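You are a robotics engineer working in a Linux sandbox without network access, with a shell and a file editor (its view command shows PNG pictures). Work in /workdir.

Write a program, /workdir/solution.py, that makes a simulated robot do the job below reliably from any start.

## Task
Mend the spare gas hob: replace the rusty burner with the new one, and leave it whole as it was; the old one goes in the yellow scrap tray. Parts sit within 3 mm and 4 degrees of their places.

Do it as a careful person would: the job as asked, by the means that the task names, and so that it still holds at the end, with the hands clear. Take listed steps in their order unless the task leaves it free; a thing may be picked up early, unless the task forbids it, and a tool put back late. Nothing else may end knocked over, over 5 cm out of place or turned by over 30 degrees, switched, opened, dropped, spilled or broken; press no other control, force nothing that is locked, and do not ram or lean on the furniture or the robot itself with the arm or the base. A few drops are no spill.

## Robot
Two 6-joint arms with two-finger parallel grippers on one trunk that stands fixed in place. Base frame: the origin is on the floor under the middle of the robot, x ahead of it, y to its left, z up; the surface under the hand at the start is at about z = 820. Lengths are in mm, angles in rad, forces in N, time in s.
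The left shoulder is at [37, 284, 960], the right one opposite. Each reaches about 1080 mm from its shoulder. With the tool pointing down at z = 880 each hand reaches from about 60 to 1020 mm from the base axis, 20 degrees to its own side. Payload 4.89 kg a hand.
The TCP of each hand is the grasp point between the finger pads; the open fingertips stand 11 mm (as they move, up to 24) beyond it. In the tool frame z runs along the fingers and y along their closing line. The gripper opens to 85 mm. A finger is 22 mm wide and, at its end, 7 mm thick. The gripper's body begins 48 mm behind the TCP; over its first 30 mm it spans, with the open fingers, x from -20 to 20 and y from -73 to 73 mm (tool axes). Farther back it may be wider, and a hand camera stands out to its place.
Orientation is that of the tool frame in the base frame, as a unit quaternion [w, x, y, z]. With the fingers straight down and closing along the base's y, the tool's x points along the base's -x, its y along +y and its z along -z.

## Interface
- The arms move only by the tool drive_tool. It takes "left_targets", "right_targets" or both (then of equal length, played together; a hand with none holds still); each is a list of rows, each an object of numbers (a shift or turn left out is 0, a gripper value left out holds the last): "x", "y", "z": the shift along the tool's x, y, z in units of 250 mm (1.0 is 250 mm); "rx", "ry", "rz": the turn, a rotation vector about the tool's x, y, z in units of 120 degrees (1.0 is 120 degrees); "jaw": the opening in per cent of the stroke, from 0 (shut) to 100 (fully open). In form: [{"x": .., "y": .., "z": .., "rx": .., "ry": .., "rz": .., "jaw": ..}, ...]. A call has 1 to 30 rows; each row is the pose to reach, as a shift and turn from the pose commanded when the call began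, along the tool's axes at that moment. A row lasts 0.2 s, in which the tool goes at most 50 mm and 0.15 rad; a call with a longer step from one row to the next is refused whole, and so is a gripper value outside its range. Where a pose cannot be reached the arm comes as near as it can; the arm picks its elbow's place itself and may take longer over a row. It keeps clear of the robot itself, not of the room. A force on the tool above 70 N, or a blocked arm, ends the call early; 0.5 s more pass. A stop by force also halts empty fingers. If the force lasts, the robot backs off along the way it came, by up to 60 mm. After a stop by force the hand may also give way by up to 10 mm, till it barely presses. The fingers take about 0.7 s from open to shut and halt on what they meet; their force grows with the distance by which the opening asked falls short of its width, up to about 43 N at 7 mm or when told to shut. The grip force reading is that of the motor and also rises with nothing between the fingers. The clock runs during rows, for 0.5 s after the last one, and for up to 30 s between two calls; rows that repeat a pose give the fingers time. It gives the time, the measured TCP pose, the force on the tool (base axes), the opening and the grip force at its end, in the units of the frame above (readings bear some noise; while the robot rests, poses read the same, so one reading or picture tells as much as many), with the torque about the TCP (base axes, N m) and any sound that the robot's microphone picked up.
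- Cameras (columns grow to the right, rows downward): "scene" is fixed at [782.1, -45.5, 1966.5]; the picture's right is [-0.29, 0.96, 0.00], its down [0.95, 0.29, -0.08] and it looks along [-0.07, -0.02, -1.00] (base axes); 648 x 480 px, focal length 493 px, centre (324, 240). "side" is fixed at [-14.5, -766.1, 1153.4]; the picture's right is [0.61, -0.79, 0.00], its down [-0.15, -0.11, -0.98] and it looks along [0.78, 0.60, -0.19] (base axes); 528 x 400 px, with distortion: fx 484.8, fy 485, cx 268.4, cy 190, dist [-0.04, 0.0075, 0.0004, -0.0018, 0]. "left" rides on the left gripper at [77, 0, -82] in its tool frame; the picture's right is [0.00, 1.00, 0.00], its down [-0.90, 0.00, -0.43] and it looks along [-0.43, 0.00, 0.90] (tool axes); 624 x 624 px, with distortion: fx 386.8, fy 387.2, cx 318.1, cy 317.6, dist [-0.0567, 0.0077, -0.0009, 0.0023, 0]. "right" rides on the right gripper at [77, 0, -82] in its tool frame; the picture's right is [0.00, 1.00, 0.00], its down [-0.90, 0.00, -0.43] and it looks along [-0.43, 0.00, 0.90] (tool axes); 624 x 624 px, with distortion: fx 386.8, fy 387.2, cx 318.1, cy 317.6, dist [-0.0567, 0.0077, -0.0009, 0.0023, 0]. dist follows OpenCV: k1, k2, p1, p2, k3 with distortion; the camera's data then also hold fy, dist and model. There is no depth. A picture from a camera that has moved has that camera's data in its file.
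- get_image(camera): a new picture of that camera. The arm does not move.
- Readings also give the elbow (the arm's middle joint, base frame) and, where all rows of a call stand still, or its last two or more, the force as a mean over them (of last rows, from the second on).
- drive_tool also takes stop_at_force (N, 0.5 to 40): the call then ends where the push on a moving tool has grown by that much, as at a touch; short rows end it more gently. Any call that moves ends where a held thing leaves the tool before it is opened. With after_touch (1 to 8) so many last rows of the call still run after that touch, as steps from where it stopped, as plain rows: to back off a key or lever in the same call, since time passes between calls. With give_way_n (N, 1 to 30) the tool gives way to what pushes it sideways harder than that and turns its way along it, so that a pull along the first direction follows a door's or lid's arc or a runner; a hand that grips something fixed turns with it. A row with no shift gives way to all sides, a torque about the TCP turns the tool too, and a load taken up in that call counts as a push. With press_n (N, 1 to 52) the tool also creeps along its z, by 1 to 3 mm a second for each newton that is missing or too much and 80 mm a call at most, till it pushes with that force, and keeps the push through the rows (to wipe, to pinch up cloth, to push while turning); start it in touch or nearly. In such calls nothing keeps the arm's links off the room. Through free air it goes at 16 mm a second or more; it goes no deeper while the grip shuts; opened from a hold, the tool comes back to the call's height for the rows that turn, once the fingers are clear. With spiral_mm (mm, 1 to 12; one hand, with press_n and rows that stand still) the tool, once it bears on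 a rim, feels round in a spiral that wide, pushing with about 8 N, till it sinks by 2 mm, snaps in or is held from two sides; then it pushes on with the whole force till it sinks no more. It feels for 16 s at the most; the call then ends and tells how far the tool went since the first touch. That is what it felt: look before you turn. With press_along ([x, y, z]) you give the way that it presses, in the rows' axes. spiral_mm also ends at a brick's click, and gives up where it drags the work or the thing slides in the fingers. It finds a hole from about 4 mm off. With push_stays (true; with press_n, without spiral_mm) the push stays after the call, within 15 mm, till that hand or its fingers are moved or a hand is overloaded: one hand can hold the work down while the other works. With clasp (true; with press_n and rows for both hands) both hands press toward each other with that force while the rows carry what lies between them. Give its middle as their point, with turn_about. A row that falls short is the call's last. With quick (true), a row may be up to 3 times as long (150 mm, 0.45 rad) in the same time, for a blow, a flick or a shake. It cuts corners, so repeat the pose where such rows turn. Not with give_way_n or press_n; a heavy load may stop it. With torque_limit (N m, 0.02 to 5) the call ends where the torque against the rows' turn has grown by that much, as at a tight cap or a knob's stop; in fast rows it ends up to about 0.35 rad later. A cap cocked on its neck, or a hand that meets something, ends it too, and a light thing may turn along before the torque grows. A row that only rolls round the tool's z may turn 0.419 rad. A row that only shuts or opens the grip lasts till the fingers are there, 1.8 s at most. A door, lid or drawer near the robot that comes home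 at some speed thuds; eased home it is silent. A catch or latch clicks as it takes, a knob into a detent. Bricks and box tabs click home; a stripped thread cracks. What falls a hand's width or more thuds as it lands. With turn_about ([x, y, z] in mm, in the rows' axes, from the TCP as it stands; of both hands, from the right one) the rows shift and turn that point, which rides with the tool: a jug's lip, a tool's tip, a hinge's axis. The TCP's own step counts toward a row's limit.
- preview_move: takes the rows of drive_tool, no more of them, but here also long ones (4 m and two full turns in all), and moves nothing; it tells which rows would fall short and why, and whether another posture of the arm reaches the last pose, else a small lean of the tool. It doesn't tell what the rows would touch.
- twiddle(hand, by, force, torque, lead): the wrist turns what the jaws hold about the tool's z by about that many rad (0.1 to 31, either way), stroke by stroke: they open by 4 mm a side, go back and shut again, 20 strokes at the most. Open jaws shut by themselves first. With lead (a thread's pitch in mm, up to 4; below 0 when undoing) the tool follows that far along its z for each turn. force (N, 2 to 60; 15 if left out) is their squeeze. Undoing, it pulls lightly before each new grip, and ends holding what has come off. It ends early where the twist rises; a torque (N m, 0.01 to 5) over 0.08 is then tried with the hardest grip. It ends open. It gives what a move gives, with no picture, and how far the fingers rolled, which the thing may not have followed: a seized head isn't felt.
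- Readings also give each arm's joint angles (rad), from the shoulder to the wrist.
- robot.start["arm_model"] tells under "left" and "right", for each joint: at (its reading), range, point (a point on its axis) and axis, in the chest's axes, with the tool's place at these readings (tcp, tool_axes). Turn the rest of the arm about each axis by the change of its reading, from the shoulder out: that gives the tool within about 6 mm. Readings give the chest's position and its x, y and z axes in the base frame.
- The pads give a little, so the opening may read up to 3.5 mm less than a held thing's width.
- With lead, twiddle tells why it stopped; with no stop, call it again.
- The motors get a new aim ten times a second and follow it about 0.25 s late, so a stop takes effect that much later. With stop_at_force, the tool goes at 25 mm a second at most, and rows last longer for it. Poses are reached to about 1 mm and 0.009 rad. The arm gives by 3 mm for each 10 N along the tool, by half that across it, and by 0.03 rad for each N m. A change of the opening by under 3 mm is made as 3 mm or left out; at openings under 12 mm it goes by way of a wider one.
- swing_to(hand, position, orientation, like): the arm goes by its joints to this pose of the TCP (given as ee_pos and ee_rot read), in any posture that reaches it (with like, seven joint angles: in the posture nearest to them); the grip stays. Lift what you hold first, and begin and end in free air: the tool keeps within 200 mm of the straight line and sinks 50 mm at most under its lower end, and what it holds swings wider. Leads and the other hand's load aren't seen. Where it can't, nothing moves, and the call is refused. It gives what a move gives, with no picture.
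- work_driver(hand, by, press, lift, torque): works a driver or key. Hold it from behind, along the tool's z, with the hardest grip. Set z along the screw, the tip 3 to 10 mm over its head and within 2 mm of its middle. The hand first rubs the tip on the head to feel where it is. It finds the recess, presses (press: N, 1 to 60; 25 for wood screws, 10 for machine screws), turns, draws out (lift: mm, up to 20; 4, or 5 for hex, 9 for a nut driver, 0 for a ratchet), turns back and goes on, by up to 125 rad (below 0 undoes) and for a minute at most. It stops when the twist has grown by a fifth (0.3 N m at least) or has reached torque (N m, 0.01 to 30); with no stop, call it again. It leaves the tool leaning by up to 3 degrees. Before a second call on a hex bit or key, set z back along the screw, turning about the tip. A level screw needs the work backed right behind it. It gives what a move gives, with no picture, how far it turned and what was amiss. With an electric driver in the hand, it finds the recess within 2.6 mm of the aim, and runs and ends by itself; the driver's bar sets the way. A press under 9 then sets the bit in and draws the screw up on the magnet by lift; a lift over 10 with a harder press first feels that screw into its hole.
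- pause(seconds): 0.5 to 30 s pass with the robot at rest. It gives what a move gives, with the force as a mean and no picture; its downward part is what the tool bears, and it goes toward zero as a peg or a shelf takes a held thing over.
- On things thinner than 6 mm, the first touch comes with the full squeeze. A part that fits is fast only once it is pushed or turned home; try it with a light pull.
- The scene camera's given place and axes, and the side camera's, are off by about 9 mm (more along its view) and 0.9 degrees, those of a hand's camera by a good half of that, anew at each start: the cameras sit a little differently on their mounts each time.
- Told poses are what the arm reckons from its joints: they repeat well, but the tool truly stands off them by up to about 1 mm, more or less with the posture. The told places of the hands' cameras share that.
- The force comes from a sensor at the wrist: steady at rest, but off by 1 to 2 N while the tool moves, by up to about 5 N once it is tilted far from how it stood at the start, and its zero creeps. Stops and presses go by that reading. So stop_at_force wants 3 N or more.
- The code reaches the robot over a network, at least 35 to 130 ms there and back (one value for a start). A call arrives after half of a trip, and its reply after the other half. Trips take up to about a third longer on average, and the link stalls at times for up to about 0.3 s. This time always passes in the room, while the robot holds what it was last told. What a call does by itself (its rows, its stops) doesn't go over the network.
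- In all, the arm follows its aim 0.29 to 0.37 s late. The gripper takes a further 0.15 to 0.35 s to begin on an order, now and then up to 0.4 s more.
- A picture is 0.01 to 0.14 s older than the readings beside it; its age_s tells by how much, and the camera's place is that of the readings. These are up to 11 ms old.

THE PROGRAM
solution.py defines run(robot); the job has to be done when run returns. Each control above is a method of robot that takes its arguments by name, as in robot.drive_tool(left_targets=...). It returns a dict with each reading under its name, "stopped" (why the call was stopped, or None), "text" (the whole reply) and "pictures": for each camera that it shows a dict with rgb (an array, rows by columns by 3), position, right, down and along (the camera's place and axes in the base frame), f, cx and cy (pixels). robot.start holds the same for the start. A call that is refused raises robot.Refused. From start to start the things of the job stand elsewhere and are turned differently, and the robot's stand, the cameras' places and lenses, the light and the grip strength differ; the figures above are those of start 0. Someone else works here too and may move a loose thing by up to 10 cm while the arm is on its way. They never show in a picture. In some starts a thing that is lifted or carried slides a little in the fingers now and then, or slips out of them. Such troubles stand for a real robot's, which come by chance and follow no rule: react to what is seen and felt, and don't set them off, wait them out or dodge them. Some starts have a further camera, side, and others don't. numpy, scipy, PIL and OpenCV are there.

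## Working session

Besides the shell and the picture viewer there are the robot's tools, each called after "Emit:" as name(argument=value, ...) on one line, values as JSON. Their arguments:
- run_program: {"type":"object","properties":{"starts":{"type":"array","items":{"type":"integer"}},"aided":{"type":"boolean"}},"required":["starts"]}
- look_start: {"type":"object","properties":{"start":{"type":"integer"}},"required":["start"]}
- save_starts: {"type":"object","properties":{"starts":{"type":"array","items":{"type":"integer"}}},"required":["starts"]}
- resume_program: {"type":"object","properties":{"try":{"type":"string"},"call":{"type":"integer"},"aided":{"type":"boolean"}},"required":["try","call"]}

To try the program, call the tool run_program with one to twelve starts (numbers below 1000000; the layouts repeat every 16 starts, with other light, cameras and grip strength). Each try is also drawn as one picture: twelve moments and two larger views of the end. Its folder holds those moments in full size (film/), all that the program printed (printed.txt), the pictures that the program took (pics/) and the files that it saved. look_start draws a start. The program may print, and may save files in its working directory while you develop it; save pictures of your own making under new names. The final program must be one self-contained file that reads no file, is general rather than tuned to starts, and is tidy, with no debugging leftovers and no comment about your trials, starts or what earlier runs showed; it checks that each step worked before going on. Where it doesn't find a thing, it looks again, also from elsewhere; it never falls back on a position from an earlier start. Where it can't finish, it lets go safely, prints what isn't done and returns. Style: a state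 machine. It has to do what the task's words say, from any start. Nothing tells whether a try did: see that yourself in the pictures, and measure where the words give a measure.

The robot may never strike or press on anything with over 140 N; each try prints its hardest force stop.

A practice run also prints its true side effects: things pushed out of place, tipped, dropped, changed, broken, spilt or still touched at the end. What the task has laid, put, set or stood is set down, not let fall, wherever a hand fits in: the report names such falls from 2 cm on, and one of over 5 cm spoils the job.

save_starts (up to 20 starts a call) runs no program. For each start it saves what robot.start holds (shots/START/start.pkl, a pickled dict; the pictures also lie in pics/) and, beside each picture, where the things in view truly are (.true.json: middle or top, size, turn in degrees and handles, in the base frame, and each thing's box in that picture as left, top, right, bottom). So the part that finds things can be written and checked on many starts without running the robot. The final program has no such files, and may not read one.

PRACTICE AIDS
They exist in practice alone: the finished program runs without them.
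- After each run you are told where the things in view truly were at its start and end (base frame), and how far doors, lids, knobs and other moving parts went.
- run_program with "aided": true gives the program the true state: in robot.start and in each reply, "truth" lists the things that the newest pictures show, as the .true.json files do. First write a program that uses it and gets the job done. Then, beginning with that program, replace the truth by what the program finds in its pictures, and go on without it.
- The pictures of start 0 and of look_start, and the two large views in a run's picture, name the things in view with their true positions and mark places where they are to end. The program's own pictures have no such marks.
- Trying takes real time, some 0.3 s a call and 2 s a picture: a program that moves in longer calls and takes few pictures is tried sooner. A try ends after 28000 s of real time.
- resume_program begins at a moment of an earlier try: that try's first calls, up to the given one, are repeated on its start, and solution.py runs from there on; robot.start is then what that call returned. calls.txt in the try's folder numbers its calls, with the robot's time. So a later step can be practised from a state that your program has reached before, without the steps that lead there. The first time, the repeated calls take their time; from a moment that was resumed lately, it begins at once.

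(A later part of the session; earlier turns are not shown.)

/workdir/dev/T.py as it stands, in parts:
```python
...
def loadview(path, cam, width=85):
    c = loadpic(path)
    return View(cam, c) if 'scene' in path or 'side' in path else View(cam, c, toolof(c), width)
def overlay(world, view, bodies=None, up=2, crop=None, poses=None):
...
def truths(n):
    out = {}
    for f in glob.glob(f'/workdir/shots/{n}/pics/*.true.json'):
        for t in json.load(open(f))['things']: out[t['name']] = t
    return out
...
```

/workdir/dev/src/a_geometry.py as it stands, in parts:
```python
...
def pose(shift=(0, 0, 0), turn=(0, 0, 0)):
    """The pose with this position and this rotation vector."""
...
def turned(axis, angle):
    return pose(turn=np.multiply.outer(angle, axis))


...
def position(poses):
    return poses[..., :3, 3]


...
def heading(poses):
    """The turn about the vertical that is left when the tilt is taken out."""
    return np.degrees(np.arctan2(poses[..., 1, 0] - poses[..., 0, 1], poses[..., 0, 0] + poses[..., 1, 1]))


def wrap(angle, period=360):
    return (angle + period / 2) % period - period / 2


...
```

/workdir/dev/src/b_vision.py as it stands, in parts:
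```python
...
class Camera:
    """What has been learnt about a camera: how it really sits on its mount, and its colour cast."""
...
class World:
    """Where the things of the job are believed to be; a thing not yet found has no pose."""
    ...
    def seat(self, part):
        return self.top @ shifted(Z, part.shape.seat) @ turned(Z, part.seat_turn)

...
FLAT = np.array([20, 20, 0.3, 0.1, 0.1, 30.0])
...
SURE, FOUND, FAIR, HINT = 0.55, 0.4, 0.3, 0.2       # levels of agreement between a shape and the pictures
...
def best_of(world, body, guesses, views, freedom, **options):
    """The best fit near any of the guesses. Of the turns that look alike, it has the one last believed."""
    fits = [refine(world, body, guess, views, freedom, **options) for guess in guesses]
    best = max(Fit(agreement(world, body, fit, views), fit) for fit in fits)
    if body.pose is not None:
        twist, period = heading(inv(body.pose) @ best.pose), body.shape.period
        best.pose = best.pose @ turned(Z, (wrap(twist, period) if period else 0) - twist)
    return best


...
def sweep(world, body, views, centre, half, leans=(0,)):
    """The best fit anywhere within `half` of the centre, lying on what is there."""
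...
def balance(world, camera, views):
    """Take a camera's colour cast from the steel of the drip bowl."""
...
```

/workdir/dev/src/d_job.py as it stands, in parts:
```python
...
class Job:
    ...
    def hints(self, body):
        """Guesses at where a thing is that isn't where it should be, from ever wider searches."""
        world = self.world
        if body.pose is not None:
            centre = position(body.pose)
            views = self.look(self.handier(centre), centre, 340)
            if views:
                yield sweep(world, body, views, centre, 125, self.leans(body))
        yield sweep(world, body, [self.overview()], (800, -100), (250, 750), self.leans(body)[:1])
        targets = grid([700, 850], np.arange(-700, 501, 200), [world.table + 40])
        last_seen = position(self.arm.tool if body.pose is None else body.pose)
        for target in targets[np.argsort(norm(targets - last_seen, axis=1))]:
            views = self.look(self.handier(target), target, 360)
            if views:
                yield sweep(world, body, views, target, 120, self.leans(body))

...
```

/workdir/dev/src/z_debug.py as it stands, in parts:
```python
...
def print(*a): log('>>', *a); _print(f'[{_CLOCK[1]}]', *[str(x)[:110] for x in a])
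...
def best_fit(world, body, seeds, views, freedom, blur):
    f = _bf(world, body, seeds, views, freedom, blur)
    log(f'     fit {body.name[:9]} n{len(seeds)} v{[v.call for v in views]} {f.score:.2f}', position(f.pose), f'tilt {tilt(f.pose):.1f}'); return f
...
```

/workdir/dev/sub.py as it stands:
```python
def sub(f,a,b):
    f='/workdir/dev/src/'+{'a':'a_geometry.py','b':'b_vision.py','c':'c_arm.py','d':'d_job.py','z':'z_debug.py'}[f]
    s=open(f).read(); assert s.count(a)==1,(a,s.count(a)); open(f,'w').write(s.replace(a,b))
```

View /workdir/dev/v.png

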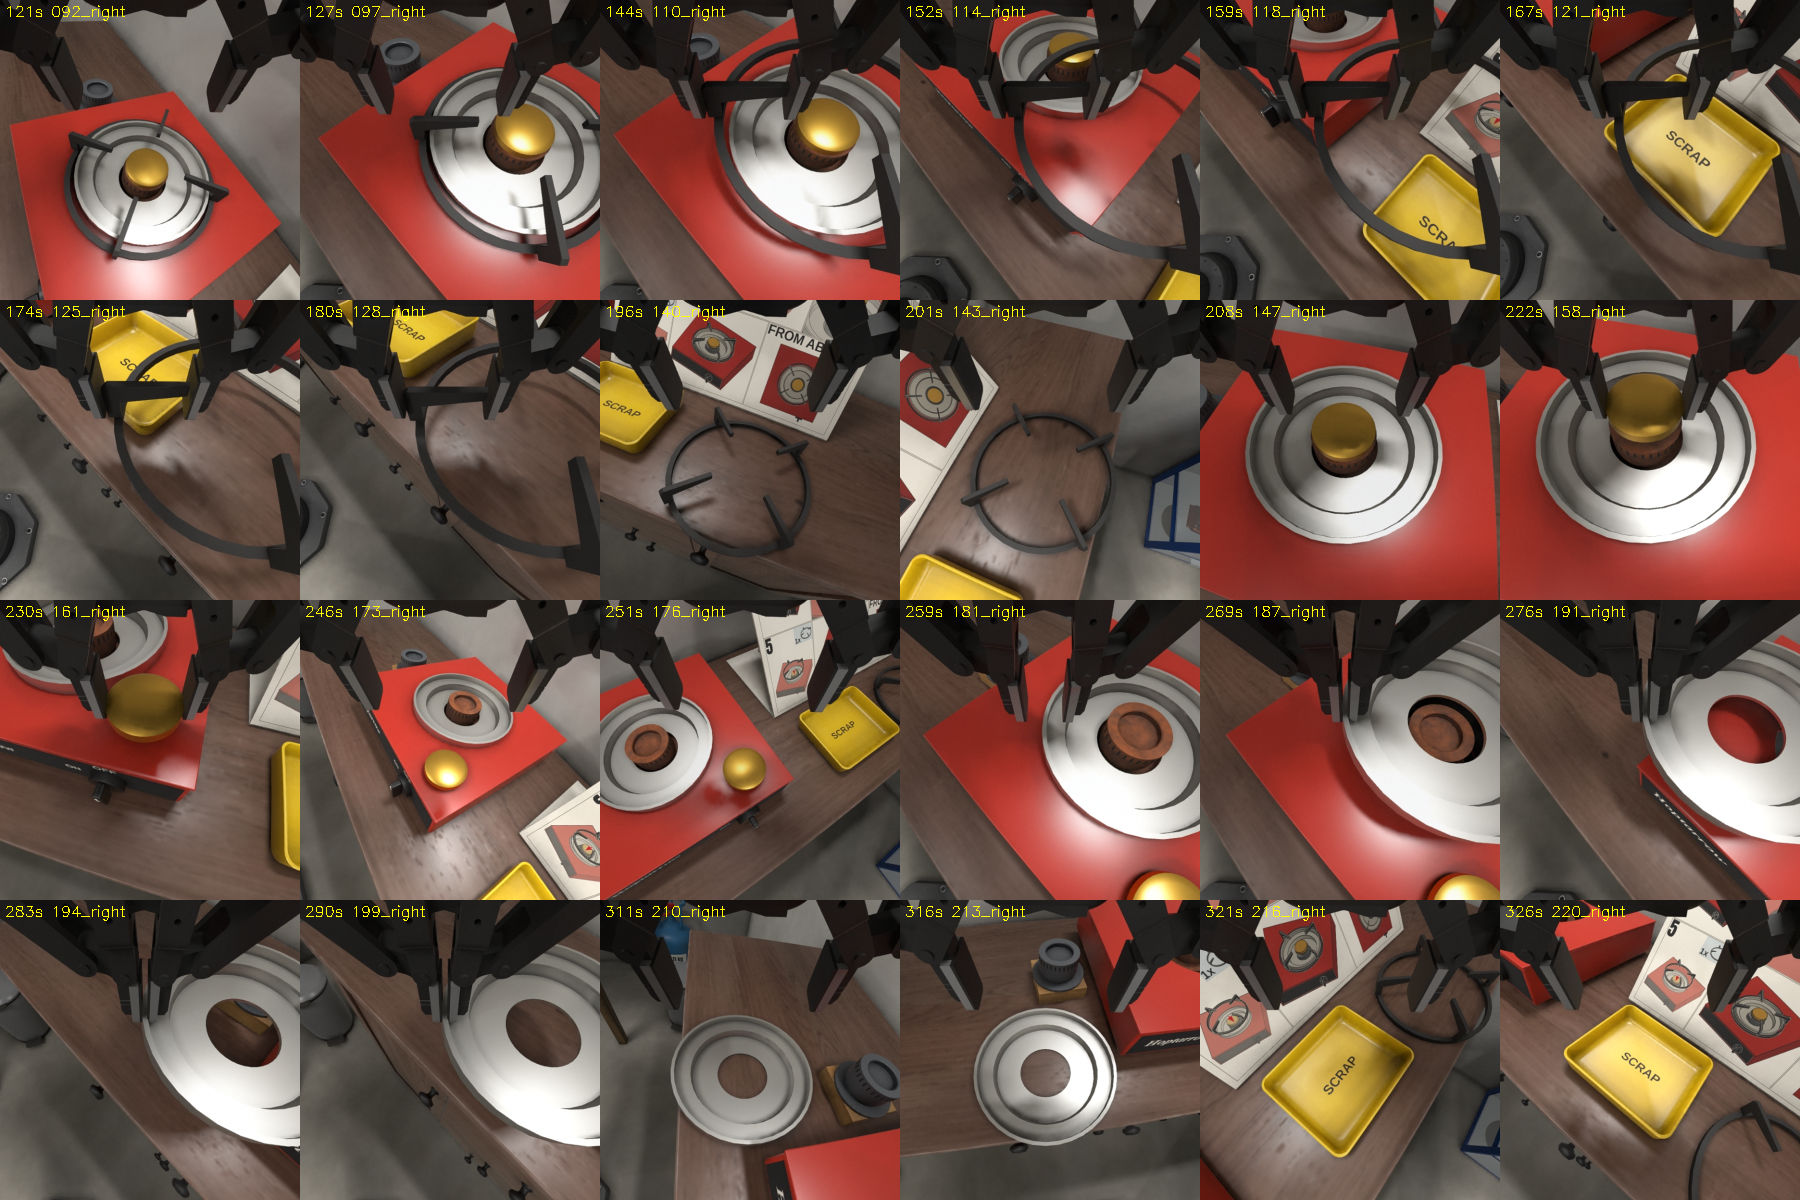

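Emit:
run_program(starts=[130,131,132,133,146,147,148,149,7013,52402,310555,871220])

```text
start 130: the program ran to its end; ended at 616 s after 326 calls; force stops 0; side effects: none; picture: runs/029_start130/film.png
truly, at the start (base frame, mm): new burner middle [741.0, 52.0, 848.0], turned 89.0 degrees; drip bowl middle [901.0, -150.0, 895.0], turned -90.0 degrees; flame cap middle [901.0, -150.0, 911.0], turned -90.0 degrees; pan support middle [901.0, -150.0, 915.0], turned -90.0 degrees; rusty burner middle [901.0, -150.0, 880.0], turned -90.0 degrees; yellow scrap tray top [791.0, -460.0, 824.0], turned -90.0 degrees; scrap tray middle [791.0, -460.0, 835.0], turned -90.0 degrees; spare hob knob middle [752.0, -220.0, 860.0], turned to 0.0 degrees (shut 0.0, open 90.0); wooden block middle [776.0, 160.0, 832.0], turned -90.0 degrees; gas hob leaflet middle [984.0, -587.0, 953.0], turned -90.0 degrees
truly, at the end (base frame, mm): new burner middle [902.0, -150.0, 880.0], turned 42.0 degrees; drip bowl middle [901.0, -150.0, 895.0], turned -90.0 degrees; flame cap middle [901.0, -150.0, 911.0], turned -90.0 degrees; pan support middle [901.0, -150.0, 915.0], turned -90.0 degrees; rusty burner middle [791.0, -460.0, 852.0], turned -120.0 degrees; yellow scrap tray top [791.0, -460.0, 824.0], turned -90.0 degrees
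truly, parts that move: spare hob knob turns from 0 (shut) to 90 (open) degrees: 0 at the start, 0 to 0 on the way, 0 at the end; top left dish cupboard drawer slides from 0 (shut) to 308 (open) mm: 0 at the start, 0 to 0 on the way, 0 at the end; top right dish cupboard drawer slides from 0 (shut) to 308 (open) mm: 0 at the start, 0 to 0 on the way, 0 at the end; right dish cupboard door turns from 0 (shut) to 108 (open) degrees: 0 at the start, 0 to 0 on the way, 0 at the end
The hob is whole again with the new burner, and the rusty one is in the scrap tray.

start 131: the program ran to its end; ended at 620 s after 324 calls; force stops 0; side effects: none; picture: runs/029_start131/film.png
truly, at the start (base frame, mm): new burner middle [773.0, 183.0, 854.0], turned -58.0 degrees; drip bowl middle [801.0, -50.0, 895.0], turned -90.0 degrees; flame cap middle [801.0, -50.0, 911.0], turned -90.0 degrees; pan support middle [801.0, -50.0, 915.0], turned -90.0 degrees; rusty burner middle [801.0, -50.0, 880.0], turned -90.0 degrees; yellow scrap tray top [691.0, -360.0, 824.0], turned -90.0 degrees; spare hob knob middle [652.0, -120.0, 860.0], turned to 0.0 degrees (shut 0.0, open 90.0); wooden block middle [773.0, 183.0, 832.0], turned -58.0 degrees; scrap tray middle [691.0, -360.0, 835.0], turned -90.0 degrees; spare gas hob middle [801.0, -50.0, 857.0], turned -90.0 degrees
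truly, at the end (base frame, mm): new burner middle [801.0, -50.0, 880.0], turned -100.0 degrees; drip bowl middle [800.0, -50.0, 895.0], turned -89.0 degrees; flame cap middle [801.0, -50.0, 911.0], turned -90.0 degrees; pan support middle [801.0, -51.0, 915.0], turned -90.0 degrees; rusty burner middle [690.0, -360.0, 852.0], turned -75.0 degrees; yellow scrap tray top [691.0, -360.0, 824.0], turned -90.0 degrees; scrap tray middle [691.0, -360.0, 835.0], turned -90.0 degrees; spare hob knob middle [652.0, -120.0, 860.0], turned to 0.0 degrees (shut 0.0, open 90.0)
truly, parts that move: spare hob knob turns from 0 (shut) to 90 (open) degrees: 0 at the start, 0 to 0 on the way, 0 at the end; top left dish cupboard drawer slides from 0 (shut) to 308 (open) mm: 0 at the start, 0 to 0 on the way, 0 at the end; top right dish cupboard drawer slides from 0 (shut) to 308 (open) mm: 0 at the start, 0 to 0 on the way, 0 at the end; right dish cupboard door turns from 0 (shut) to 108 (open) degrees: 0 at the start, 0 to 0 on the way, 0 at the end
The hob is whole again with the new burner, and the rusty one is in the scrap tray.

start 132: the program ran to its end; ended at 592 s after 328 calls; force stops 0; side effects: none; picture: runs/029_start132/film.png
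truly, at the start (base frame, mm): new burner middle [790.0, 173.0, 848.0], turned 107.0 degrees; drip bowl middle [801.0, -50.0, 895.0], turned -90.0 degrees; flame cap middle [801.0, -50.0, 911.0], turned -90.0 degrees; pan support middle [801.0, -50.0, 915.0], turned -90.0 degrees; rusty burner middle [801.0, -50.0, 880.0], turned -90.0 degrees; yellow scrap tray top [691.0, -360.0, 824.0], turned -90.0 degrees; scrap tray middle [691.0, -360.0, 835.0], turned -90.0 degrees; gas hob leaflet middle [882.0, -484.0, 953.0], turned -87.0 degrees; spare hob knob middle [652.0, -120.0, 860.0], turned to 0.0 degrees (shut 0.0, open 90.0); wooden block middle [676.0, 260.0, 832.0], turned -90.0 degrees
truly, at the end (base frame, mm): new burner middle [800.0, -50.0, 880.0], turned 61.0 degrees; drip bowl middle [801.0, -50.0, 895.0], turned -91.0 degrees; flame cap middle [800.0, -51.0, 911.0], turned -91.0 degrees; pan support middle [801.0, -51.0, 915.0], turned -90.0 degrees; rusty burner middle [691.0, -360.0, 852.0], turned -75.0 degrees; yellow scrap tray top [691.0, -360.0, 824.0], turned -90.0 degrees; scrap tray middle [691.0, -360.0, 835.0], turned -90.0 degrees; wooden block middle [676.0, 260.0, 832.0], turned -90.0 degrees; spare hob knob middle [652.0, -120.0, 860.0], turned to 0.0 degrees (shut 0.0, open 90.0)
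truly, parts that move: spare hob knob turns from 0 (shut) to 90 (open) degrees: 0 at the start, 0 to 0 on the way, 0 at the end; top left dish cupboard drawer slides from 0 (shut) to 308 (open) mm: 0 at the start, 0 to 0 on the way, 0 at the end; top right dish cupboard drawer slides from 0 (shut) to 308 (open) mm: 0 at the start, 0 to 0 on the way, 0 at the end; right dish cupboard door turns from 0 (shut) to 108 (open) degrees: 0 at the start, 0 to 0 on the way, 0 at the end
The hob is whole again with the new burner, and the rusty one is in the scrap tray.

start 133: the program ran to its end; ended at 712 s after 391 calls; force stops 0; side effects: none; picture: runs/029_start133/film.png
truly, at the start (base frame, mm): new burner middle [779.0, 195.0, 854.0], turned -117.0 degrees; drip bowl middle [851.0, -150.0, 895.0], turned -90.0 degrees; flame cap middle [851.0, -150.0, 911.0], turned -90.0 degrees; pan support middle [851.0, -150.0, 915.0], turned -90.0 degrees; rusty burner middle [851.0, -150.0, 880.0], turned -90.0 degrees; yellow scrap tray top [741.0, -460.0, 824.0], turned -90.0 degrees; spare hob knob middle [702.0, -220.0, 860.0], turned to 0.0 degrees (shut 0.0, open 90.0); scrap tray middle [741.0, -460.0, 835.0], turned -90.0 degrees
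truly, at the end (base frame, mm): new burner middle [851.0, -150.0, 880.0], turned -136.0 degrees; drip bowl middle [852.0, -149.0, 895.0], turned -106.0 degrees; flame cap middle [851.0, -150.0, 911.0], turned -91.0 degrees; pan support middle [851.0, -151.0, 915.0], turned -90.0 degrees; rusty burner middle [741.0, -460.0, 852.0], turned -90.0 degrees; yellow scrap tray top [741.0, -460.0, 824.0], turned -90.0 degrees; spare hob knob middle [702.0, -220.0, 860.0], turned to 0.0 degrees (shut 0.0, open 90.0); scrap tray middle [741.0, -460.0, 835.0], turned -90.0 degrees
truly, parts that move: spare hob knob turns from 0 (shut) to 90 (open) degrees: 0 at the start, 0 to 0 on the way, 0 at the end; top left dish cupboard drawer slides from 0 (shut) to 308 (open) mm: 0 at the start, 0 to 0 on the way, 0 at the end; top right dish cupboard drawer slides from 0 (shut) to 308 (open) mm: 0 at the start, 0 to 0 on the way, 0 at the end; right dish cupboard door turns from 0 (shut) to 108 (open) degrees: 0 at the start, 0 to 0 on the way, 0 at the end
The hob is whole again with the new burner, and the rusty one is in the scrap tray.

start 146: the program ran to its end; ended at 627 s after 337 calls; force stops 0; side effects: none; picture: runs/029_start146/film.png
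truly, at the start (base frame, mm): new burner middle [741.0, 52.0, 848.0], turned 89.0 degrees; drip bowl middle [901.0, -150.0, 895.0], turned -90.0 degrees; flame cap middle [901.0, -150.0, 911.0], turned -90.0 degrees; pan support middle [901.0, -150.0, 915.0], turned -90.0 degrees; rusty burner middle [901.0, -150.0, 880.0], turned -90.0 degrees; yellow scrap tray top [791.0, -460.0, 824.0], turned -90.0 degrees; spare hob knob middle [752.0, -220.0, 860.0], turned to 0.0 degrees (shut 0.0, open 90.0); scrap tray middle [791.0, -460.0, 835.0], turned -90.0 degrees; spare gas hob middle [901.0, -150.0, 857.0], turned -90.0 degrees
truly, at the end (base frame, mm): new burner middle [902.0, -150.0, 880.0], turned 43.0 degrees; drip bowl middle [901.0, -150.0, 895.0], turned -93.0 degrees; flame cap middle [901.0, -150.0, 911.0], turned -90.0 degrees; pan support middle [902.0, -150.0, 915.0], turned -90.0 degrees; rusty burner middle [791.0, -459.0, 852.0], turned -120.0 degrees; yellow scrap tray top [791.0, -460.0, 824.0], turned -90.0 degrees
truly, parts that move: spare hob knob turns from 0 (shut) to 90 (open) degrees: 0 at the start, 0 to 0 on the way, 0 at the end; top left dish cupboard drawer slides from 0 (shut) to 308 (open) mm: 0 at the start, 0 to 0 on the way, 0 at the end; top right dish cupboard drawer slides from 0 (shut) to 308 (open) mm: 0 at the start, 0 to 0 on the way, 0 at the end; right dish cupboard door turns from 0 (shut) to 108 (open) degrees: 0 at the start, 0 to 0 on the way, 0 at the end
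The hob is whole again with the new burner, and the rusty one is in the scrap tray.

start 147: the program ran to its end; ended at 668 s after 357 calls; force stops 0; side effects: none; picture: runs/029_start147/film.png
truly, at the start (base frame, mm): new burner middle [773.0, 183.0, 854.0], turned -58.0 degrees; drip bowl middle [801.0, -50.0, 895.0], turned -90.0 degrees; flame cap middle [801.0, -50.0, 911.0], turned -90.0 degrees; pan support middle [801.0, -50.0, 915.0], turned -90.0 degrees; rusty burner middle [801.0, -50.0, 880.0], turned -90.0 degrees; yellow scrap tray top [691.0, -360.0, 824.0], turned -90.0 degrees; scrap tray middle [691.0, -360.0, 835.0], turned -90.0 degrees; spare hob knob middle [652.0, -120.0, 860.0], turned to 0.0 degrees (shut 0.0, open 90.0); wooden block middle [773.0, 183.0, 832.0], turned -58.0 degrees; gas hob leaflet middle [893.0, -444.0, 953.0], turned -89.0 degrees; spare gas hob middle [801.0, -50.0, 857.0], turned -90.0 degrees
truly, at the end (base frame, mm): new burner middle [801.0, -50.0, 880.0], turned -103.0 degrees; drip bowl middle [801.0, -50.0, 895.0], turned -92.0 degrees; flame cap middle [802.0, -50.0, 911.0], turned -91.0 degrees; pan support middle [801.0, -50.0, 915.0], turned -89.0 degrees; rusty burner middle [690.0, -360.0, 852.0], turned -75.0 degrees; yellow scrap tray top [691.0, -360.0, 824.0], turned -90.0 degrees; scrap tray middle [691.0, -360.0, 835.0], turned -90.0 degrees; spare hob knob middle [652.0, -120.0, 860.0], turned to 0.0 degrees (shut 0.0, open 90.0)
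truly, parts that move: spare hob knob turns from 0 (shut) to 90 (open) degrees: 0 at the start, 0 to 0 on the way, 0 at the end; top left dish cupboard drawer slides from 0 (shut) to 308 (open) mm: 0 at the start, 0 to 0 on the way, 0 at the end; top right dish cupboard drawer slides from 0 (shut) to 308 (open) mm: 0 at the start, 0 to 0 on the way, 0 at the end; right dish cupboard door turns from 0 (shut) to 108 (open) degrees: 0 at the start, 0 to 0 on the way, 0 at the end
The hob is whole again with the new burner, and the rusty one is in the scrap tray.

start 148: the program ran to its end; ended at 612 s after 325 calls; force stops 0; side effects: none; picture: runs/029_start148/film.png
truly, at the start (base frame, mm): new burner middle [790.0, 173.0, 848.0], turned 107.0 degrees; drip bowl middle [801.0, -50.0, 895.0], turned -90.0 degrees; flame cap middle [801.0, -50.0, 911.0], turned -90.0 degrees; pan support middle [801.0, -50.0, 915.0], turned -90.0 degrees; rusty burner middle [801.0, -50.0, 880.0], turned -90.0 degrees; yellow scrap tray top [691.0, -360.0, 824.0], turned -90.0 degrees; wooden block middle [676.0, 260.0, 832.0], turned -90.0 degrees; spare hob knob middle [652.0, -120.0, 860.0], turned to 0.0 degrees (shut 0.0, open 90.0); scrap tray middle [691.0, -360.0, 835.0], turned -90.0 degrees; spare gas hob middle [801.0, -50.0, 857.0], turned -90.0 degrees
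truly, at the end (base frame, mm): new burner middle [801.0, -50.0, 880.0], turned 59.0 degrees; drip bowl middle [801.0, -50.0, 895.0], turned -90.0 degrees; flame cap middle [800.0, -50.0, 911.0], turned -90.0 degrees; pan support middle [801.0, -50.0, 915.0], turned -89.0 degrees; rusty burner middle [691.0, -360.0, 852.0], turned -74.0 degrees; yellow scrap tray top [691.0, -360.0, 824.0], turned -90.0 degrees; scrap tray middle [691.0, -360.0, 835.0], turned -90.0 degrees; wooden block middle [676.0, 260.0, 832.0], turned -90.0 degrees; spare hob knob middle [652.0, -120.0, 860.0], turned to 0.0 degrees (shut 0.0, open 90.0)
truly, parts that move: spare hob knob turns from 0 (shut) to 90 (open) degrees: 0 at the start, 0 to 0 on the way, 0 at the end; top left dish cupboard drawer slides from 0 (shut) to 308 (open) mm: 0 at the start, 0 to 0 on the way, 0 at the end; top right dish cupboard drawer slides from 0 (shut) to 308 (open) mm: 0 at the start, 0 to 0 on the way, 0 at the end; right dish cupboard door turns from 0 (shut) to 108 (open) degrees: 0 at the start, 0 to 0 on the way, 0 at the end
The hob is whole again with the new burner, and the rusty one is in the scrap tray.

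start 149: the program ran to its end; ended at 26 s after 12 calls; force stops 0; side effects: none; picture: runs/029_start149/film.png
truly, at the start (base frame, mm): new burner middle [779.0, 195.0, 854.0], turned -117.0 degrees; drip bowl middle [851.0, -150.0, 895.0], turned -90.0 degrees; flame cap middle [851.0, -150.0, 911.0], turned -90.0 degrees; pan support middle [851.0, -150.0, 915.0], turned -90.0 degrees; rusty burner middle [851.0, -150.0, 880.0], turned -90.0 degrees; yellow scrap tray top [741.0, -460.0, 824.0], turned -90.0 degrees; scrap tray middle [741.0, -460.0, 835.0], turned -90.0 degrees; spare hob knob middle [702.0, -220.0, 860.0], turned to 0.0 degrees (shut 0.0, open 90.0); wooden block middle [779.0, 195.0, 832.0], turned -117.0 degrees; gas hob leaflet middle [948.0, -553.0, 953.0], turned -90.0 degrees
truly, at the end (base frame, mm): new burner middle [779.0, 195.0, 854.0], turned -117.0 degrees; drip bowl middle [851.0, -150.0, 895.0], turned -90.0 degrees; flame cap middle [851.0, -150.0, 911.0], turned -90.0 degrees; pan support middle [851.0, -150.0, 915.0], turned -90.0 degrees; rusty burner middle [851.0, -150.0, 880.0], turned -90.0 degrees; yellow scrap tray top [741.0, -460.0, 824.0], turned -90.0 degrees; spare hob knob middle [702.0, -220.0, 860.0], turned to 0.0 degrees (shut 0.0, open 90.0); scrap tray middle [741.0, -460.0, 835.0], turned -90.0 degrees
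truly, parts that move: spare hob knob turns from 0 (shut) to 90 (open) degrees: 0 at the start, 0 to 0 on the way, 0 at the end
survey: the right arm has no free way
survey: the right arm has no free way
survey: the right arm has no free way
survey: the right arm has no free way
survey: the right arm has no free way
survey: the right arm has no free way
survey: the right arm has no free way
survey: the right arm has no free way
survey: the right arm has no free way
survey: the right arm has no free way
Not done: the rusty burner isn't in the scrap tray.
Not done: the new burner isn't in its place on the hob.

start 7013: the program ran to its end; ended at 662 s after 352 calls; force stops 0; side effects: none; picture: runs/029_start7013/film.png
truly, at the start (base frame, mm): new burner middle [779.0, 195.0, 854.0], turned -117.0 degrees; drip bowl middle [851.0, -150.0, 895.0], turned -90.0 degrees; flame cap middle [851.0, -150.0, 911.0], turned -90.0 degrees; pan support middle [851.0, -150.0, 915.0], turned -90.0 degrees; rusty burner middle [851.0, -150.0, 880.0], turned -90.0 degrees; yellow scrap tray top [741.0, -460.0, 824.0], turned -90.0 degrees; spare hob knob middle [702.0, -220.0, 860.0], turned to 0.0 degrees (shut 0.0, open 90.0); wooden block middle [779.0, 195.0, 832.0], turned -117.0 degrees; scrap tray middle [741.0, -460.0, 835.0], turned -90.0 degrees
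truly, at the end (base frame, mm): new burner middle [851.0, -150.0, 880.0], turned -136.0 degrees; drip bowl middle [850.0, -150.0, 895.0], turned -90.0 degrees; flame cap middle [850.0, -150.0, 911.0], turned -90.0 degrees; pan support middle [851.0, -151.0, 915.0], turned -90.0 degrees; rusty burner middle [741.0, -460.0, 852.0], turned -90.0 degrees; yellow scrap tray top [741.0, -460.0, 824.0], turned -90.0 degrees; spare hob knob middle [702.0, -220.0, 860.0], turned to 0.0 degrees (shut 0.0, open 90.0); scrap tray middle [741.0, -460.0, 835.0], turned -90.0 degrees
truly, parts that move: spare hob knob turns from 0 (shut) to 90 (open) degrees: 0 at the start, 0 to 0 on the way, 0 at the end; top left dish cupboard drawer slides from 0 (shut) to 308 (open) mm: 0 at the start, 0 to 0 on the way, 0 at the end; top right dish cupboard drawer slides from 0 (shut) to 308 (open) mm: 0 at the start, 0 to 0 on the way, 0 at the end; right dish cupboard door turns from 0 (shut) to 108 (open) degrees: 0 at the start, 0 to 0 on the way, 0 at the end
The hob is whole again with the new burner, and the rusty one is in the scrap tray.

start 52402: the program ran to its end; ended at 650 s after 348 calls; force stops 0; side effects: none; picture: runs/029_start52402/film.png
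truly, at the start (base frame, mm): new burner middle [741.0, 52.0, 848.0], turned 89.0 degrees; drip bowl middle [901.0, -150.0, 895.0], turned -90.0 degrees; flame cap middle [901.0, -150.0, 911.0], turned -90.0 degrees; pan support middle [901.0, -150.0, 915.0], turned -90.0 degrees; rusty burner middle [901.0, -150.0, 880.0], turned -90.0 degrees; yellow scrap tray top [791.0, -460.0, 824.0], turned -90.0 degrees; spare hob knob middle [752.0, -220.0, 860.0], turned to 0.0 degrees (shut 0.0, open 90.0); wooden block middle [776.0, 160.0, 832.0], turned -90.0 degrees; scrap tray middle [791.0, -460.0, 835.0], turned -90.0 degrees
truly, at the end (base frame, mm): new burner middle [901.0, -150.0, 880.0], turned 113.0 degrees; drip bowl middle [900.0, -151.0, 895.0], turned -94.0 degrees; flame cap middle [901.0, -150.0, 911.0], turned -90.0 degrees; pan support middle [901.0, -150.0, 915.0], turned -90.0 degrees; rusty burner middle [790.0, -462.0, 852.0], turned -120.0 degrees; yellow scrap tray top [791.0, -460.0, 824.0], turned -90.0 degrees; spare hob knob middle [752.0, -220.0, 860.0], turned to 0.0 degrees (shut 0.0, open 90.0)
truly, parts that move: spare hob knob turns from 0 (shut) to 90 (open) degrees: 0 at the start, 0 to 0 on the way, 0 at the end; top left dish cupboard drawer slides from 0 (shut) to 308 (open) mm: 0 at the start, 0 to 0 on the way, 0 at the end; top right dish cupboard drawer slides from 0 (shut) to 308 (open) mm: 0 at the start, 0 to 0 on the way, 0 at the end; right dish cupboard door turns from 0 (shut) to 108 (open) degrees: 0 at the start, 0 to 0 on the way, 0 at the end
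The hob is whole again with the new burner, and the rusty one is in the scrap tray.

start 310555: the program ran to its end; ended at 644 s after 332 calls; force stops 0; side effects: none; picture: runs/029_start310555/film.png
truly, at the start (base frame, mm): new burner middle [829.0, 200.0, 848.0], turned -105.0 degrees; drip bowl middle [801.0, -50.0, 895.0], turned -90.0 degrees; flame cap middle [801.0, -50.0, 911.0], turned -90.0 degrees; pan support middle [801.0, -50.0, 915.0], turned -90.0 degrees; rusty burner middle [801.0, -50.0, 880.0], turned -90.0 degrees; yellow scrap tray top [691.0, -360.0, 824.0], turned -90.0 degrees; spare hob knob middle [652.0, -120.0, 860.0], turned to 0.0 degrees (shut 0.0, open 90.0); scrap tray middle [691.0, -360.0, 835.0], turned -90.0 degrees; wooden block middle [676.0, 260.0, 832.0], turned -90.0 degrees; spare gas hob middle [801.0, -50.0, 857.0], turned -90.0 degrees; gas hob leaflet middle [878.0, -474.0, 953.0], turned -90.0 degrees
truly, at the end (base frame, mm): new burner middle [801.0, -50.0, 880.0], turned -132.0 degrees; drip bowl middle [801.0, -50.0, 895.0], turned -93.0 degrees; flame cap middle [802.0, -49.0, 911.0], turned -90.0 degrees; pan support middle [801.0, -51.0, 915.0], turned -90.0 degrees; rusty burner middle [691.0, -360.0, 852.0], turned -75.0 degrees; yellow scrap tray top [691.0, -360.0, 824.0], turned -90.0 degrees; scrap tray middle [691.0, -360.0, 835.0], turned -90.0 degrees; wooden block middle [676.0, 260.0, 832.0], turned -90.0 degrees; spare hob knob middle [652.0, -120.0, 860.0], turned to 0.0 degrees (shut 0.0, open 90.0)
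truly, parts that move: spare hob knob turns from 0 (shut) to 90 (open) degrees: 0 at the start, 0 to 0 on the way, 0 at the end; top left dish cupboard drawer slides from 0 (shut) to 308 (open) mm: 0 at the start, 0 to 0 on the way, 0 at the end; top right dish cupboard drawer slides from 0 (shut) to 308 (open) mm: 0 at the start, 0 to 0 on the way, 0 at the end; right dish cupboard door turns from 0 (shut) to 108 (open) degrees: 0 at the start, 0 to 0 on the way, 0 at the end
The hob is whole again with the new burner, and the rusty one is in the scrap tray.

start 871220: the program ran to its end; ended at 668 s after 354 calls; force stops 0; side effects: none; picture: runs/029_start871220/film.png
truly, at the start (base frame, mm): new burner middle [790.0, 173.0, 848.0], turned 107.0 degrees; drip bowl middle [801.0, -50.0, 895.0], turned -90.0 degrees; flame cap middle [801.0, -50.0, 911.0], turned -90.0 degrees; pan support middle [801.0, -50.0, 915.0], turned -90.0 degrees; rusty burner middle [801.0, -50.0, 880.0], turned -90.0 degrees; yellow scrap tray top [691.0, -360.0, 824.0], turned -90.0 degrees; scrap tray middle [691.0, -360.0, 835.0], turned -90.0 degrees; gas hob leaflet middle [882.0, -484.0, 953.0], turned -87.0 degrees; wooden block middle [676.0, 260.0, 832.0], turned -90.0 degrees; spare hob knob middle [652.0, -120.0, 860.0], turned to 0.0 degrees (shut 0.0, open 90.0); spare gas hob middle [801.0, -50.0, 857.0], turned -90.0 degrees
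truly, at the end (base frame, mm): new burner middle [801.0, -50.0, 880.0], turned 125.0 degrees; drip bowl middle [799.0, -50.0, 895.0], turned -89.0 degrees; flame cap middle [801.0, -49.0, 911.0], turned -90.0 degrees; pan support middle [801.0, -50.0, 915.0], turned -90.0 degrees; rusty burner middle [690.0, -360.0, 852.0], turned -75.0 degrees; yellow scrap tray top [691.0, -360.0, 824.0], turned -90.0 degrees; scrap tray middle [691.0, -360.0, 835.0], turned -90.0 degrees; wooden block middle [676.0, 260.0, 832.0], turned -90.0 degrees; spare hob knob middle [652.0, -120.0, 860.0], turned to 0.0 degrees (shut 0.0, open 90.0)
truly, parts that move: spare hob knob turns from 0 (shut) to 90 (open) degrees: 0 at the start, 0 to 0 on the way, 0 at the end; top left dish cupboard drawer slides from 0 (shut) to 308 (open) mm: 0 at the start, 0 to 0 on the way, 0 at the end; top right dish cupboard drawer slides from 0 (shut) to 308 (open) mm: 0 at the start, 0 to 0 on the way, 0 at the end; right dish cupboard door turns from 0 (shut) to 108 (open) degrees: 0 at the start, 0 to 0 on the way, 0 at the end
grasp: the fingers closed to 0 mm on the new burner
The hob is whole again with the new burner, and the rusty one is in the scrap tray.
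```

```bash
cd /workdir/runs/029_start149; cat calls.txt; ls pics; cat pics/000_scene.json; cd /workdir/dev; cat > s2.py <<'E'
from T import *
import T
run = sys.argv[1]
f = [f for f in sorted(glob.glob(f'/workdir/runs/{run}/pics/*scene.png')) if '000_' not in f][0]
w = World(); cam = Camera('scene'); view = loadview(f, cam)
fit = sweep(w, w.hob, [view], (850, 0), (300, 550)); print('hob', fit.score, position(fit.pose), heading(fit.pose)); w.hob.pose = fit.pose
for part in (w.old, w.bowl, w.cap, w.support): part.pose = w.seat(part)
balance(w, cam, [view]); print(cam.cast)
seen_at = best_fit(w, w.hob, w.hob.pose[None], [view], FLAT, 10).pose; print(position(seen_at), heading(seen_at))
for body, least in ((w.leaflet, HINT), (w.tray, FOUND), (w.new, FOUND), (w.block, FAIR)):
    fit = sweep(w, body, [view], position(seen_at), (230, 800)); print(body.name, round(fit.score, 2), position(fit.pose), round(heading(fit.pose)))
    body.pose = fit.pose if fit.score > least else None
Image.fromarray(overlay(w, view)).save('v.png')
E
python s2.py 029_start149
```

```text
1 2.1 s drive_tool
2 4.6 s drive_tool
3 4.7 s get_image
4 8.4 s get_image
5 10.7 s get_image
6 12.9 s get_image
7 15.0 s get_image
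8 17.2 s get_image
9 19.4 s get_image
10 21.7 s get_image
11 23.9 s get_image
12 25.8 s get_image
000_left.json
000_left.png
000_right.json
000_right.png
000_scene.json
000_scene.png
000_side.json
000_side.png
003_scene.json
003_scene.png
004_scene.json
004_scene.png
005_scene.json
005_scene.png
006_scene.json
006_scene.png
007_scene.json
007_scene.png
008_scene.json
008_scene.png
009_scene.json
009_scene.png
010_scene.json
010_scene.png
011_scene.json
011_scene.png
012_scene.json
012_scene.png
{"position": [900.8, -334.3, 1947.8], "right": [0.626, 0.7799, 0.0], "down": [0.7604, -0.6104, -0.2218], "along": [-0.173, 0.1389, -0.9751], "f": 426.5, "cx": 324.0, "cy": 240.0, "age_s": 0.043}hob 0.4371166779636276 [ 845.78 -152.02  857.05] -89.4818931594797
[0.   0.03]
[ 845.67 -151.82  857.09] -89.50584012309497
leaflet 0.41 [1139.37  268.01  951.78] 1
scrap tray 0.19 [ 739.2  -351.32  834.49] 91
new burner 0.73 [768.82 199.92 841.13] 2
wooden block 0.32 [769.76 192.56 831.7 ] -27
```

View /workdir/dev/v.png

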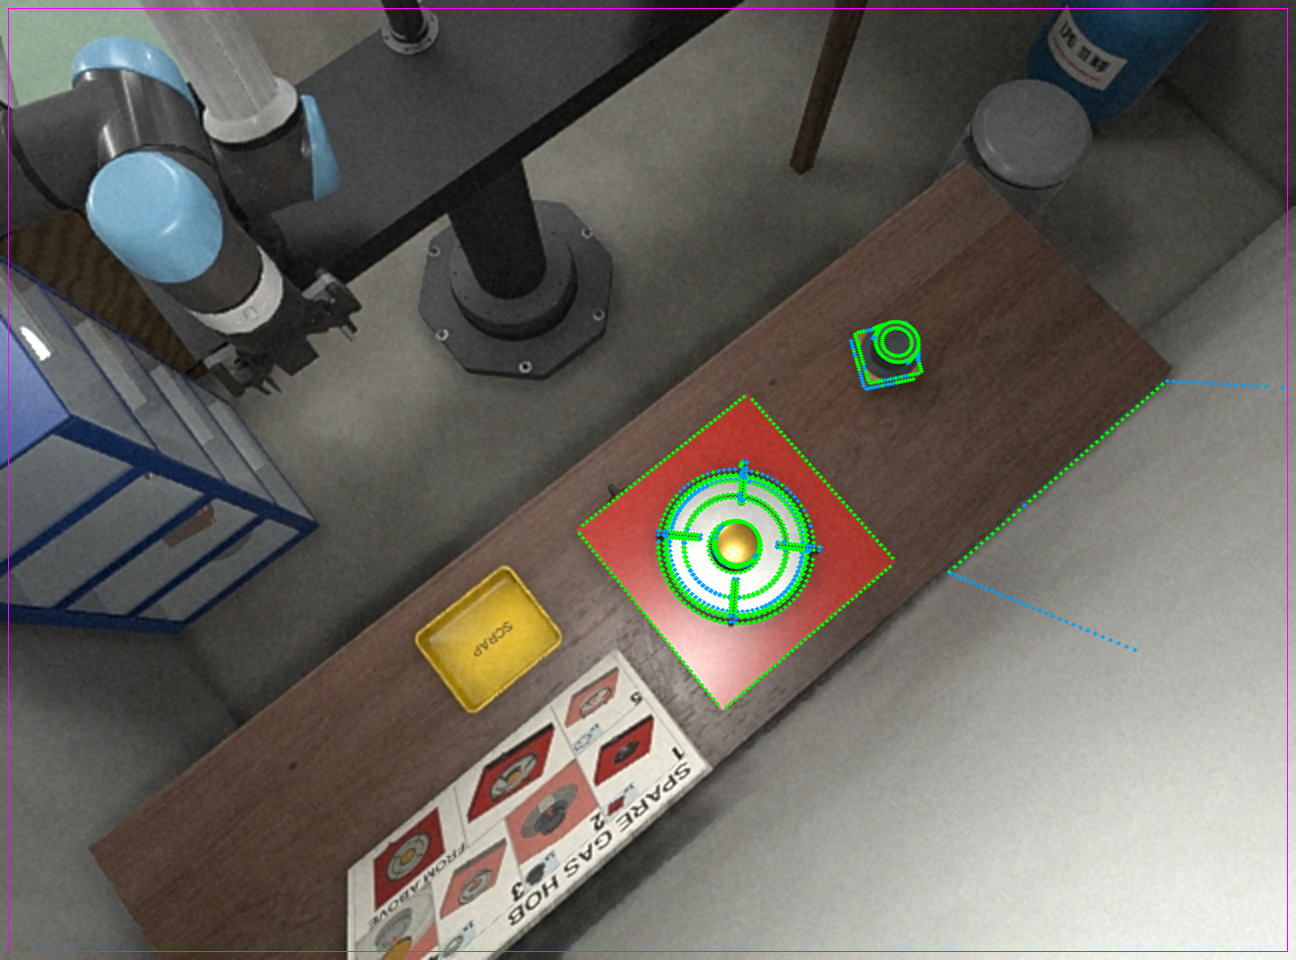

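```bash
cd /workdir/dev; python - <<'E'
from sub import sub
sub('b','''    """The best fit near any of the guesses. Of the turns that look alike, it has the one last believed."""
''','''    """The best fit near any of the guesses.

    Of the turns that look alike, it has the one last believed, or else the one that faces the robot.
    """
''')
sub('b','''    if body.pose is not None:
        twist, period = heading(inv(body.pose) @ best.pose), body.shape.period
        best.pose = best.pose @ turned(Z, (wrap(twist, period) if period else 0) - twist)
    return best
''','''    twist, period = heading(best.pose if body.pose is None else inv(body.pose) @ best.pose), body.shape.period
    best.pose = best.pose @ turned(Z, (wrap(twist, period) if period else 0) - twist)
    return best
''')
E
ls /workdir/shots | wc -l; ls /workdir/shots | sort -n | tr '\n' ' '; cat > s3.py <<'E'
"""the scene step of the survey on all overview pictures"""
from T import *
import T
def layout_truth(n):
    out = {}
    for m in range(n % 16, 64, 16): out.update(truths(m))
    return out
items = []
if sys.argv[2] == 'runs':
    for d in sorted(glob.glob('/workdir/runs/0*_start*')):
        fs = [f for f in sorted(glob.glob(d + '/pics/*scene.png')) if '000_' not in f and int(os.path.basename(f).split('_')[0]) < 7]
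        if fs and int(os.path.basename(d)[:3]) >= 17: items.append((int(d.split('start')[1]), fs[0]))
    items = list(dict(items).items())
else:
    items = [(int(os.path.basename(d)), d + '/pics/000_scene.png') for d in glob.glob('/workdir/shots/*') if int(os.path.basename(d)) >= int(sys.argv[2])]
items = sorted(items)[int(sys.argv[1]) % 2::2]; T.RANDOM = np.random.default_rng(int(sys.argv[1]))
w = World(); S = {}
for n, f in items:
    t = layout_truth(n); cam = Camera('scene'); view = loadview(f, cam)
    for b in w.bodies: b.pose = None
    fit = sweep(w, w.hob, [view], (850, 0), (300, 550)); w.hob.pose = fit.pose; off = position(fit.pose)[:2] - t['drip bowl']['centre'][:2]
    msg = [f'hob {fit.score:.2f} {off.round()} hd {heading(fit.pose):.0f}'] if norm(off) > 45 or abs(heading(fit.pose)) > 4 or fit.score < .3 else []
    S.setdefault('hob', []).append(fit.score)
    for part in (w.old, w.bowl, w.cap, w.support): part.pose = w.seat(part)
    balance(w, cam, [view]); seen_at = best_fit(w, w.hob, w.hob.pose[None], [view], FLAT, 10).pose
    for body, least, k in ((w.leaflet, HINT, 'gas hob leaflet'), (w.tray, FOUND, 'scrap tray'), (w.new, FOUND, 'new burner'), (w.block, FAIR, 'wooden block')):
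        fit = sweep(w, body, [view], position(seen_at), (230, 800)); body.pose = fit.pose if fit.score > least else None
        e = position(fit.pose)[:2] - off - t[k]['centre'][:2] if k in t else np.zeros(2); S.setdefault(k, []).append(fit.score)
        if (body.pose is None and not (body is w.block and t['new burner']['centre'][2] > 851)) or (body.pose is not None and norm(e) > 25): msg.append(f"{body.name} {'none' if body.pose is None else 'WRONG'} {fit.score:.2f} {e.round()}")
    if msg: print(n, '; '.join(msg), flush=True)
print(len(items), {k: np.percentile(v, [0, 10, 50]).round(2).tolist() for k, v in S.items()})
E
(python s3.py 0 runs > o0.txt &  python s3.py 1 runs > o1.txt; wait); cat o0.txt o1.txt
```

```text
16
0 1 2 3 4 5 6 7 8 9 10 11 12 13 14 15 0 hob 0.25 [ 7. -1.] hd -0
37 wooden block WRONG 0.45 [ -10. -672.]
39 hob 0.21 [10. 28.] hd 0
41 wooden block WRONG 0.31 [ -26. -615.]
44 hob 0.24 [-3. 20.] hd 0
50 hob 0.25 [-19. -13.] hd -0
52 wooden block none 0.15 [  14. -717.]
62 hob 0.28 [ 5. -0.] hd 1
116 hob 0.25 [1. 2.] hd -1
128 hob 0.22 [-9.  7.] hd -1
41 {'hob': [0.21, 0.25, 0.36], 'gas hob leaflet': [0.53, 0.61, 0.69], 'scrap tray': [0.4, 0.6, 0.72], 'new burner': [0.62, 0.73, 0.78], 'wooden block': [0.15, 0.42, 0.73]}
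6 hob 0.25 [ 34. -19.] hd 0
13 hob 0.25 [3. 0.] hd 1; wooden block WRONG 0.34 [-136. -534.]
18 hob 0.29 [-25.  -5.] hd 1
24 scrap tray none 0.38 [12.  2.]
29 wooden block WRONG 0.34 [-141. -537.]
31 hob 0.27 [ 1. 20.] hd 0
38 hob 0.24 [21. -1.] hd 0
51 hob 0.28 [ -2. -15.] hd -1
53 wooden block WRONG 0.38 [ -21. -687.]
59 hob 0.22 [-0. 12.] hd 1
101 wooden block WRONG 0.41 [ -29. -625.]
107 hob 0.29 [-26. -11.] hd -0
109 hob 0.24 [-13. -18.] hd -0
115 wooden block WRONG 0.44 [ -57. -564.]
119 hob 0.28 [-6. -6.] hd -1
125 hob 0.24 [7. 5.] hd 0
129 hob 0.27 [28. 15.] hd 0
133 wooden block WRONG 0.47 [  -8. -676.]
149 wooden block WRONG 0.34 [ -10. -696.]
41 {'hob': [0.22, 0.25, 0.33], 'gas hob leaflet': [0.49, 0.55, 0.64], 'scrap tray': [0.38, 0.57, 0.7], 'new burner': [0.67, 0.71, 0.77], 'wooden block': [0.18, 0.34, 0.65]}
```

Emit:
save_starts(starts=[200,201,202,203,204,205,206,207,208,209,210,211,212,213,214,215,216,217,218,219])

```text
shots/200: start.pkl, pics/000_scene.true.json, pics/000_right.true.json, pics/000_left.true.json, pics/000_side.true.json
shots/201: start.pkl, pics/000_scene.true.json, pics/000_right.true.json, pics/000_left.true.json, pics/000_side.true.json
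shots/202: start.pkl, pics/000_scene.true.json, pics/000_right.true.json, pics/000_left.true.json, pics/000_side.true.json
shots/203: start.pkl, pics/000_scene.true.json, pics/000_right.true.json, pics/000_left.true.json, pics/000_side.true.json
shots/204: start.pkl, pics/000_scene.true.json, pics/000_right.true.json, pics/000_left.true.json, pics/000_side.true.json
shots/205: start.pkl, pics/000_scene.true.json, pics/000_right.true.json, pics/000_left.true.json, pics/000_side.true.json
shots/206: start.pkl, pics/000_scene.true.json, pics/000_right.true.json, pics/000_left.true.json, pics/000_side.true.json
shots/207: start.pkl, pics/000_scene.true.json, pics/000_right.true.json, pics/000_left.true.json, pics/000_side.true.json
shots/208: start.pkl, pics/000_scene.true.json, pics/000_right.true.json, pics/000_left.true.json, pics/000_side.true.json
shots/209: start.pkl, pics/000_scene.true.json, pics/000_right.true.json, pics/000_left.true.json, pics/000_side.true.json
shots/210: start.pkl, pics/000_scene.true.json, pics/000_right.true.json, pics/000_left.true.json, pics/000_side.true.json
shots/211: start.pkl, pics/000_scene.true.json, pics/000_right.true.json, pics/000_left.true.json, pics/000_side.true.json
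shots/212: start.pkl, pics/000_scene.true.json, pics/000_right.true.json, pics/000_left.true.json, pics/000_side.true.json
shots/213: start.pkl, pics/000_scene.true.json, pics/000_right.true.json, pics/000_left.true.json, pics/000_side.true.json
shots/214: start.pkl, pics/000_scene.true.json, pics/000_right.true.json, pics/000_left.true.json, pics/000_side.true.json
shots/215: start.pkl, pics/000_scene.true.json, pics/000_right.true.json, pics/000_left.true.json, pics/000_side.true.json
shots/216: start.pkl, pics/000_scene.true.json, pics/000_right.true.json, pics/000_left.true.json, pics/000_side.true.json
shots/217: start.pkl, pics/000_scene.true.json, pics/000_right.true.json, pics/000_left.true.json, pics/000_side.true.json
shots/218: start.pkl, pics/000_scene.true.json, pics/000_right.true.json, pics/000_left.true.json, pics/000_side.true.json
shots/219: start.pkl, pics/000_scene.true.json, pics/000_right.true.json, pics/000_left.true.json, pics/000_side.true.json
```

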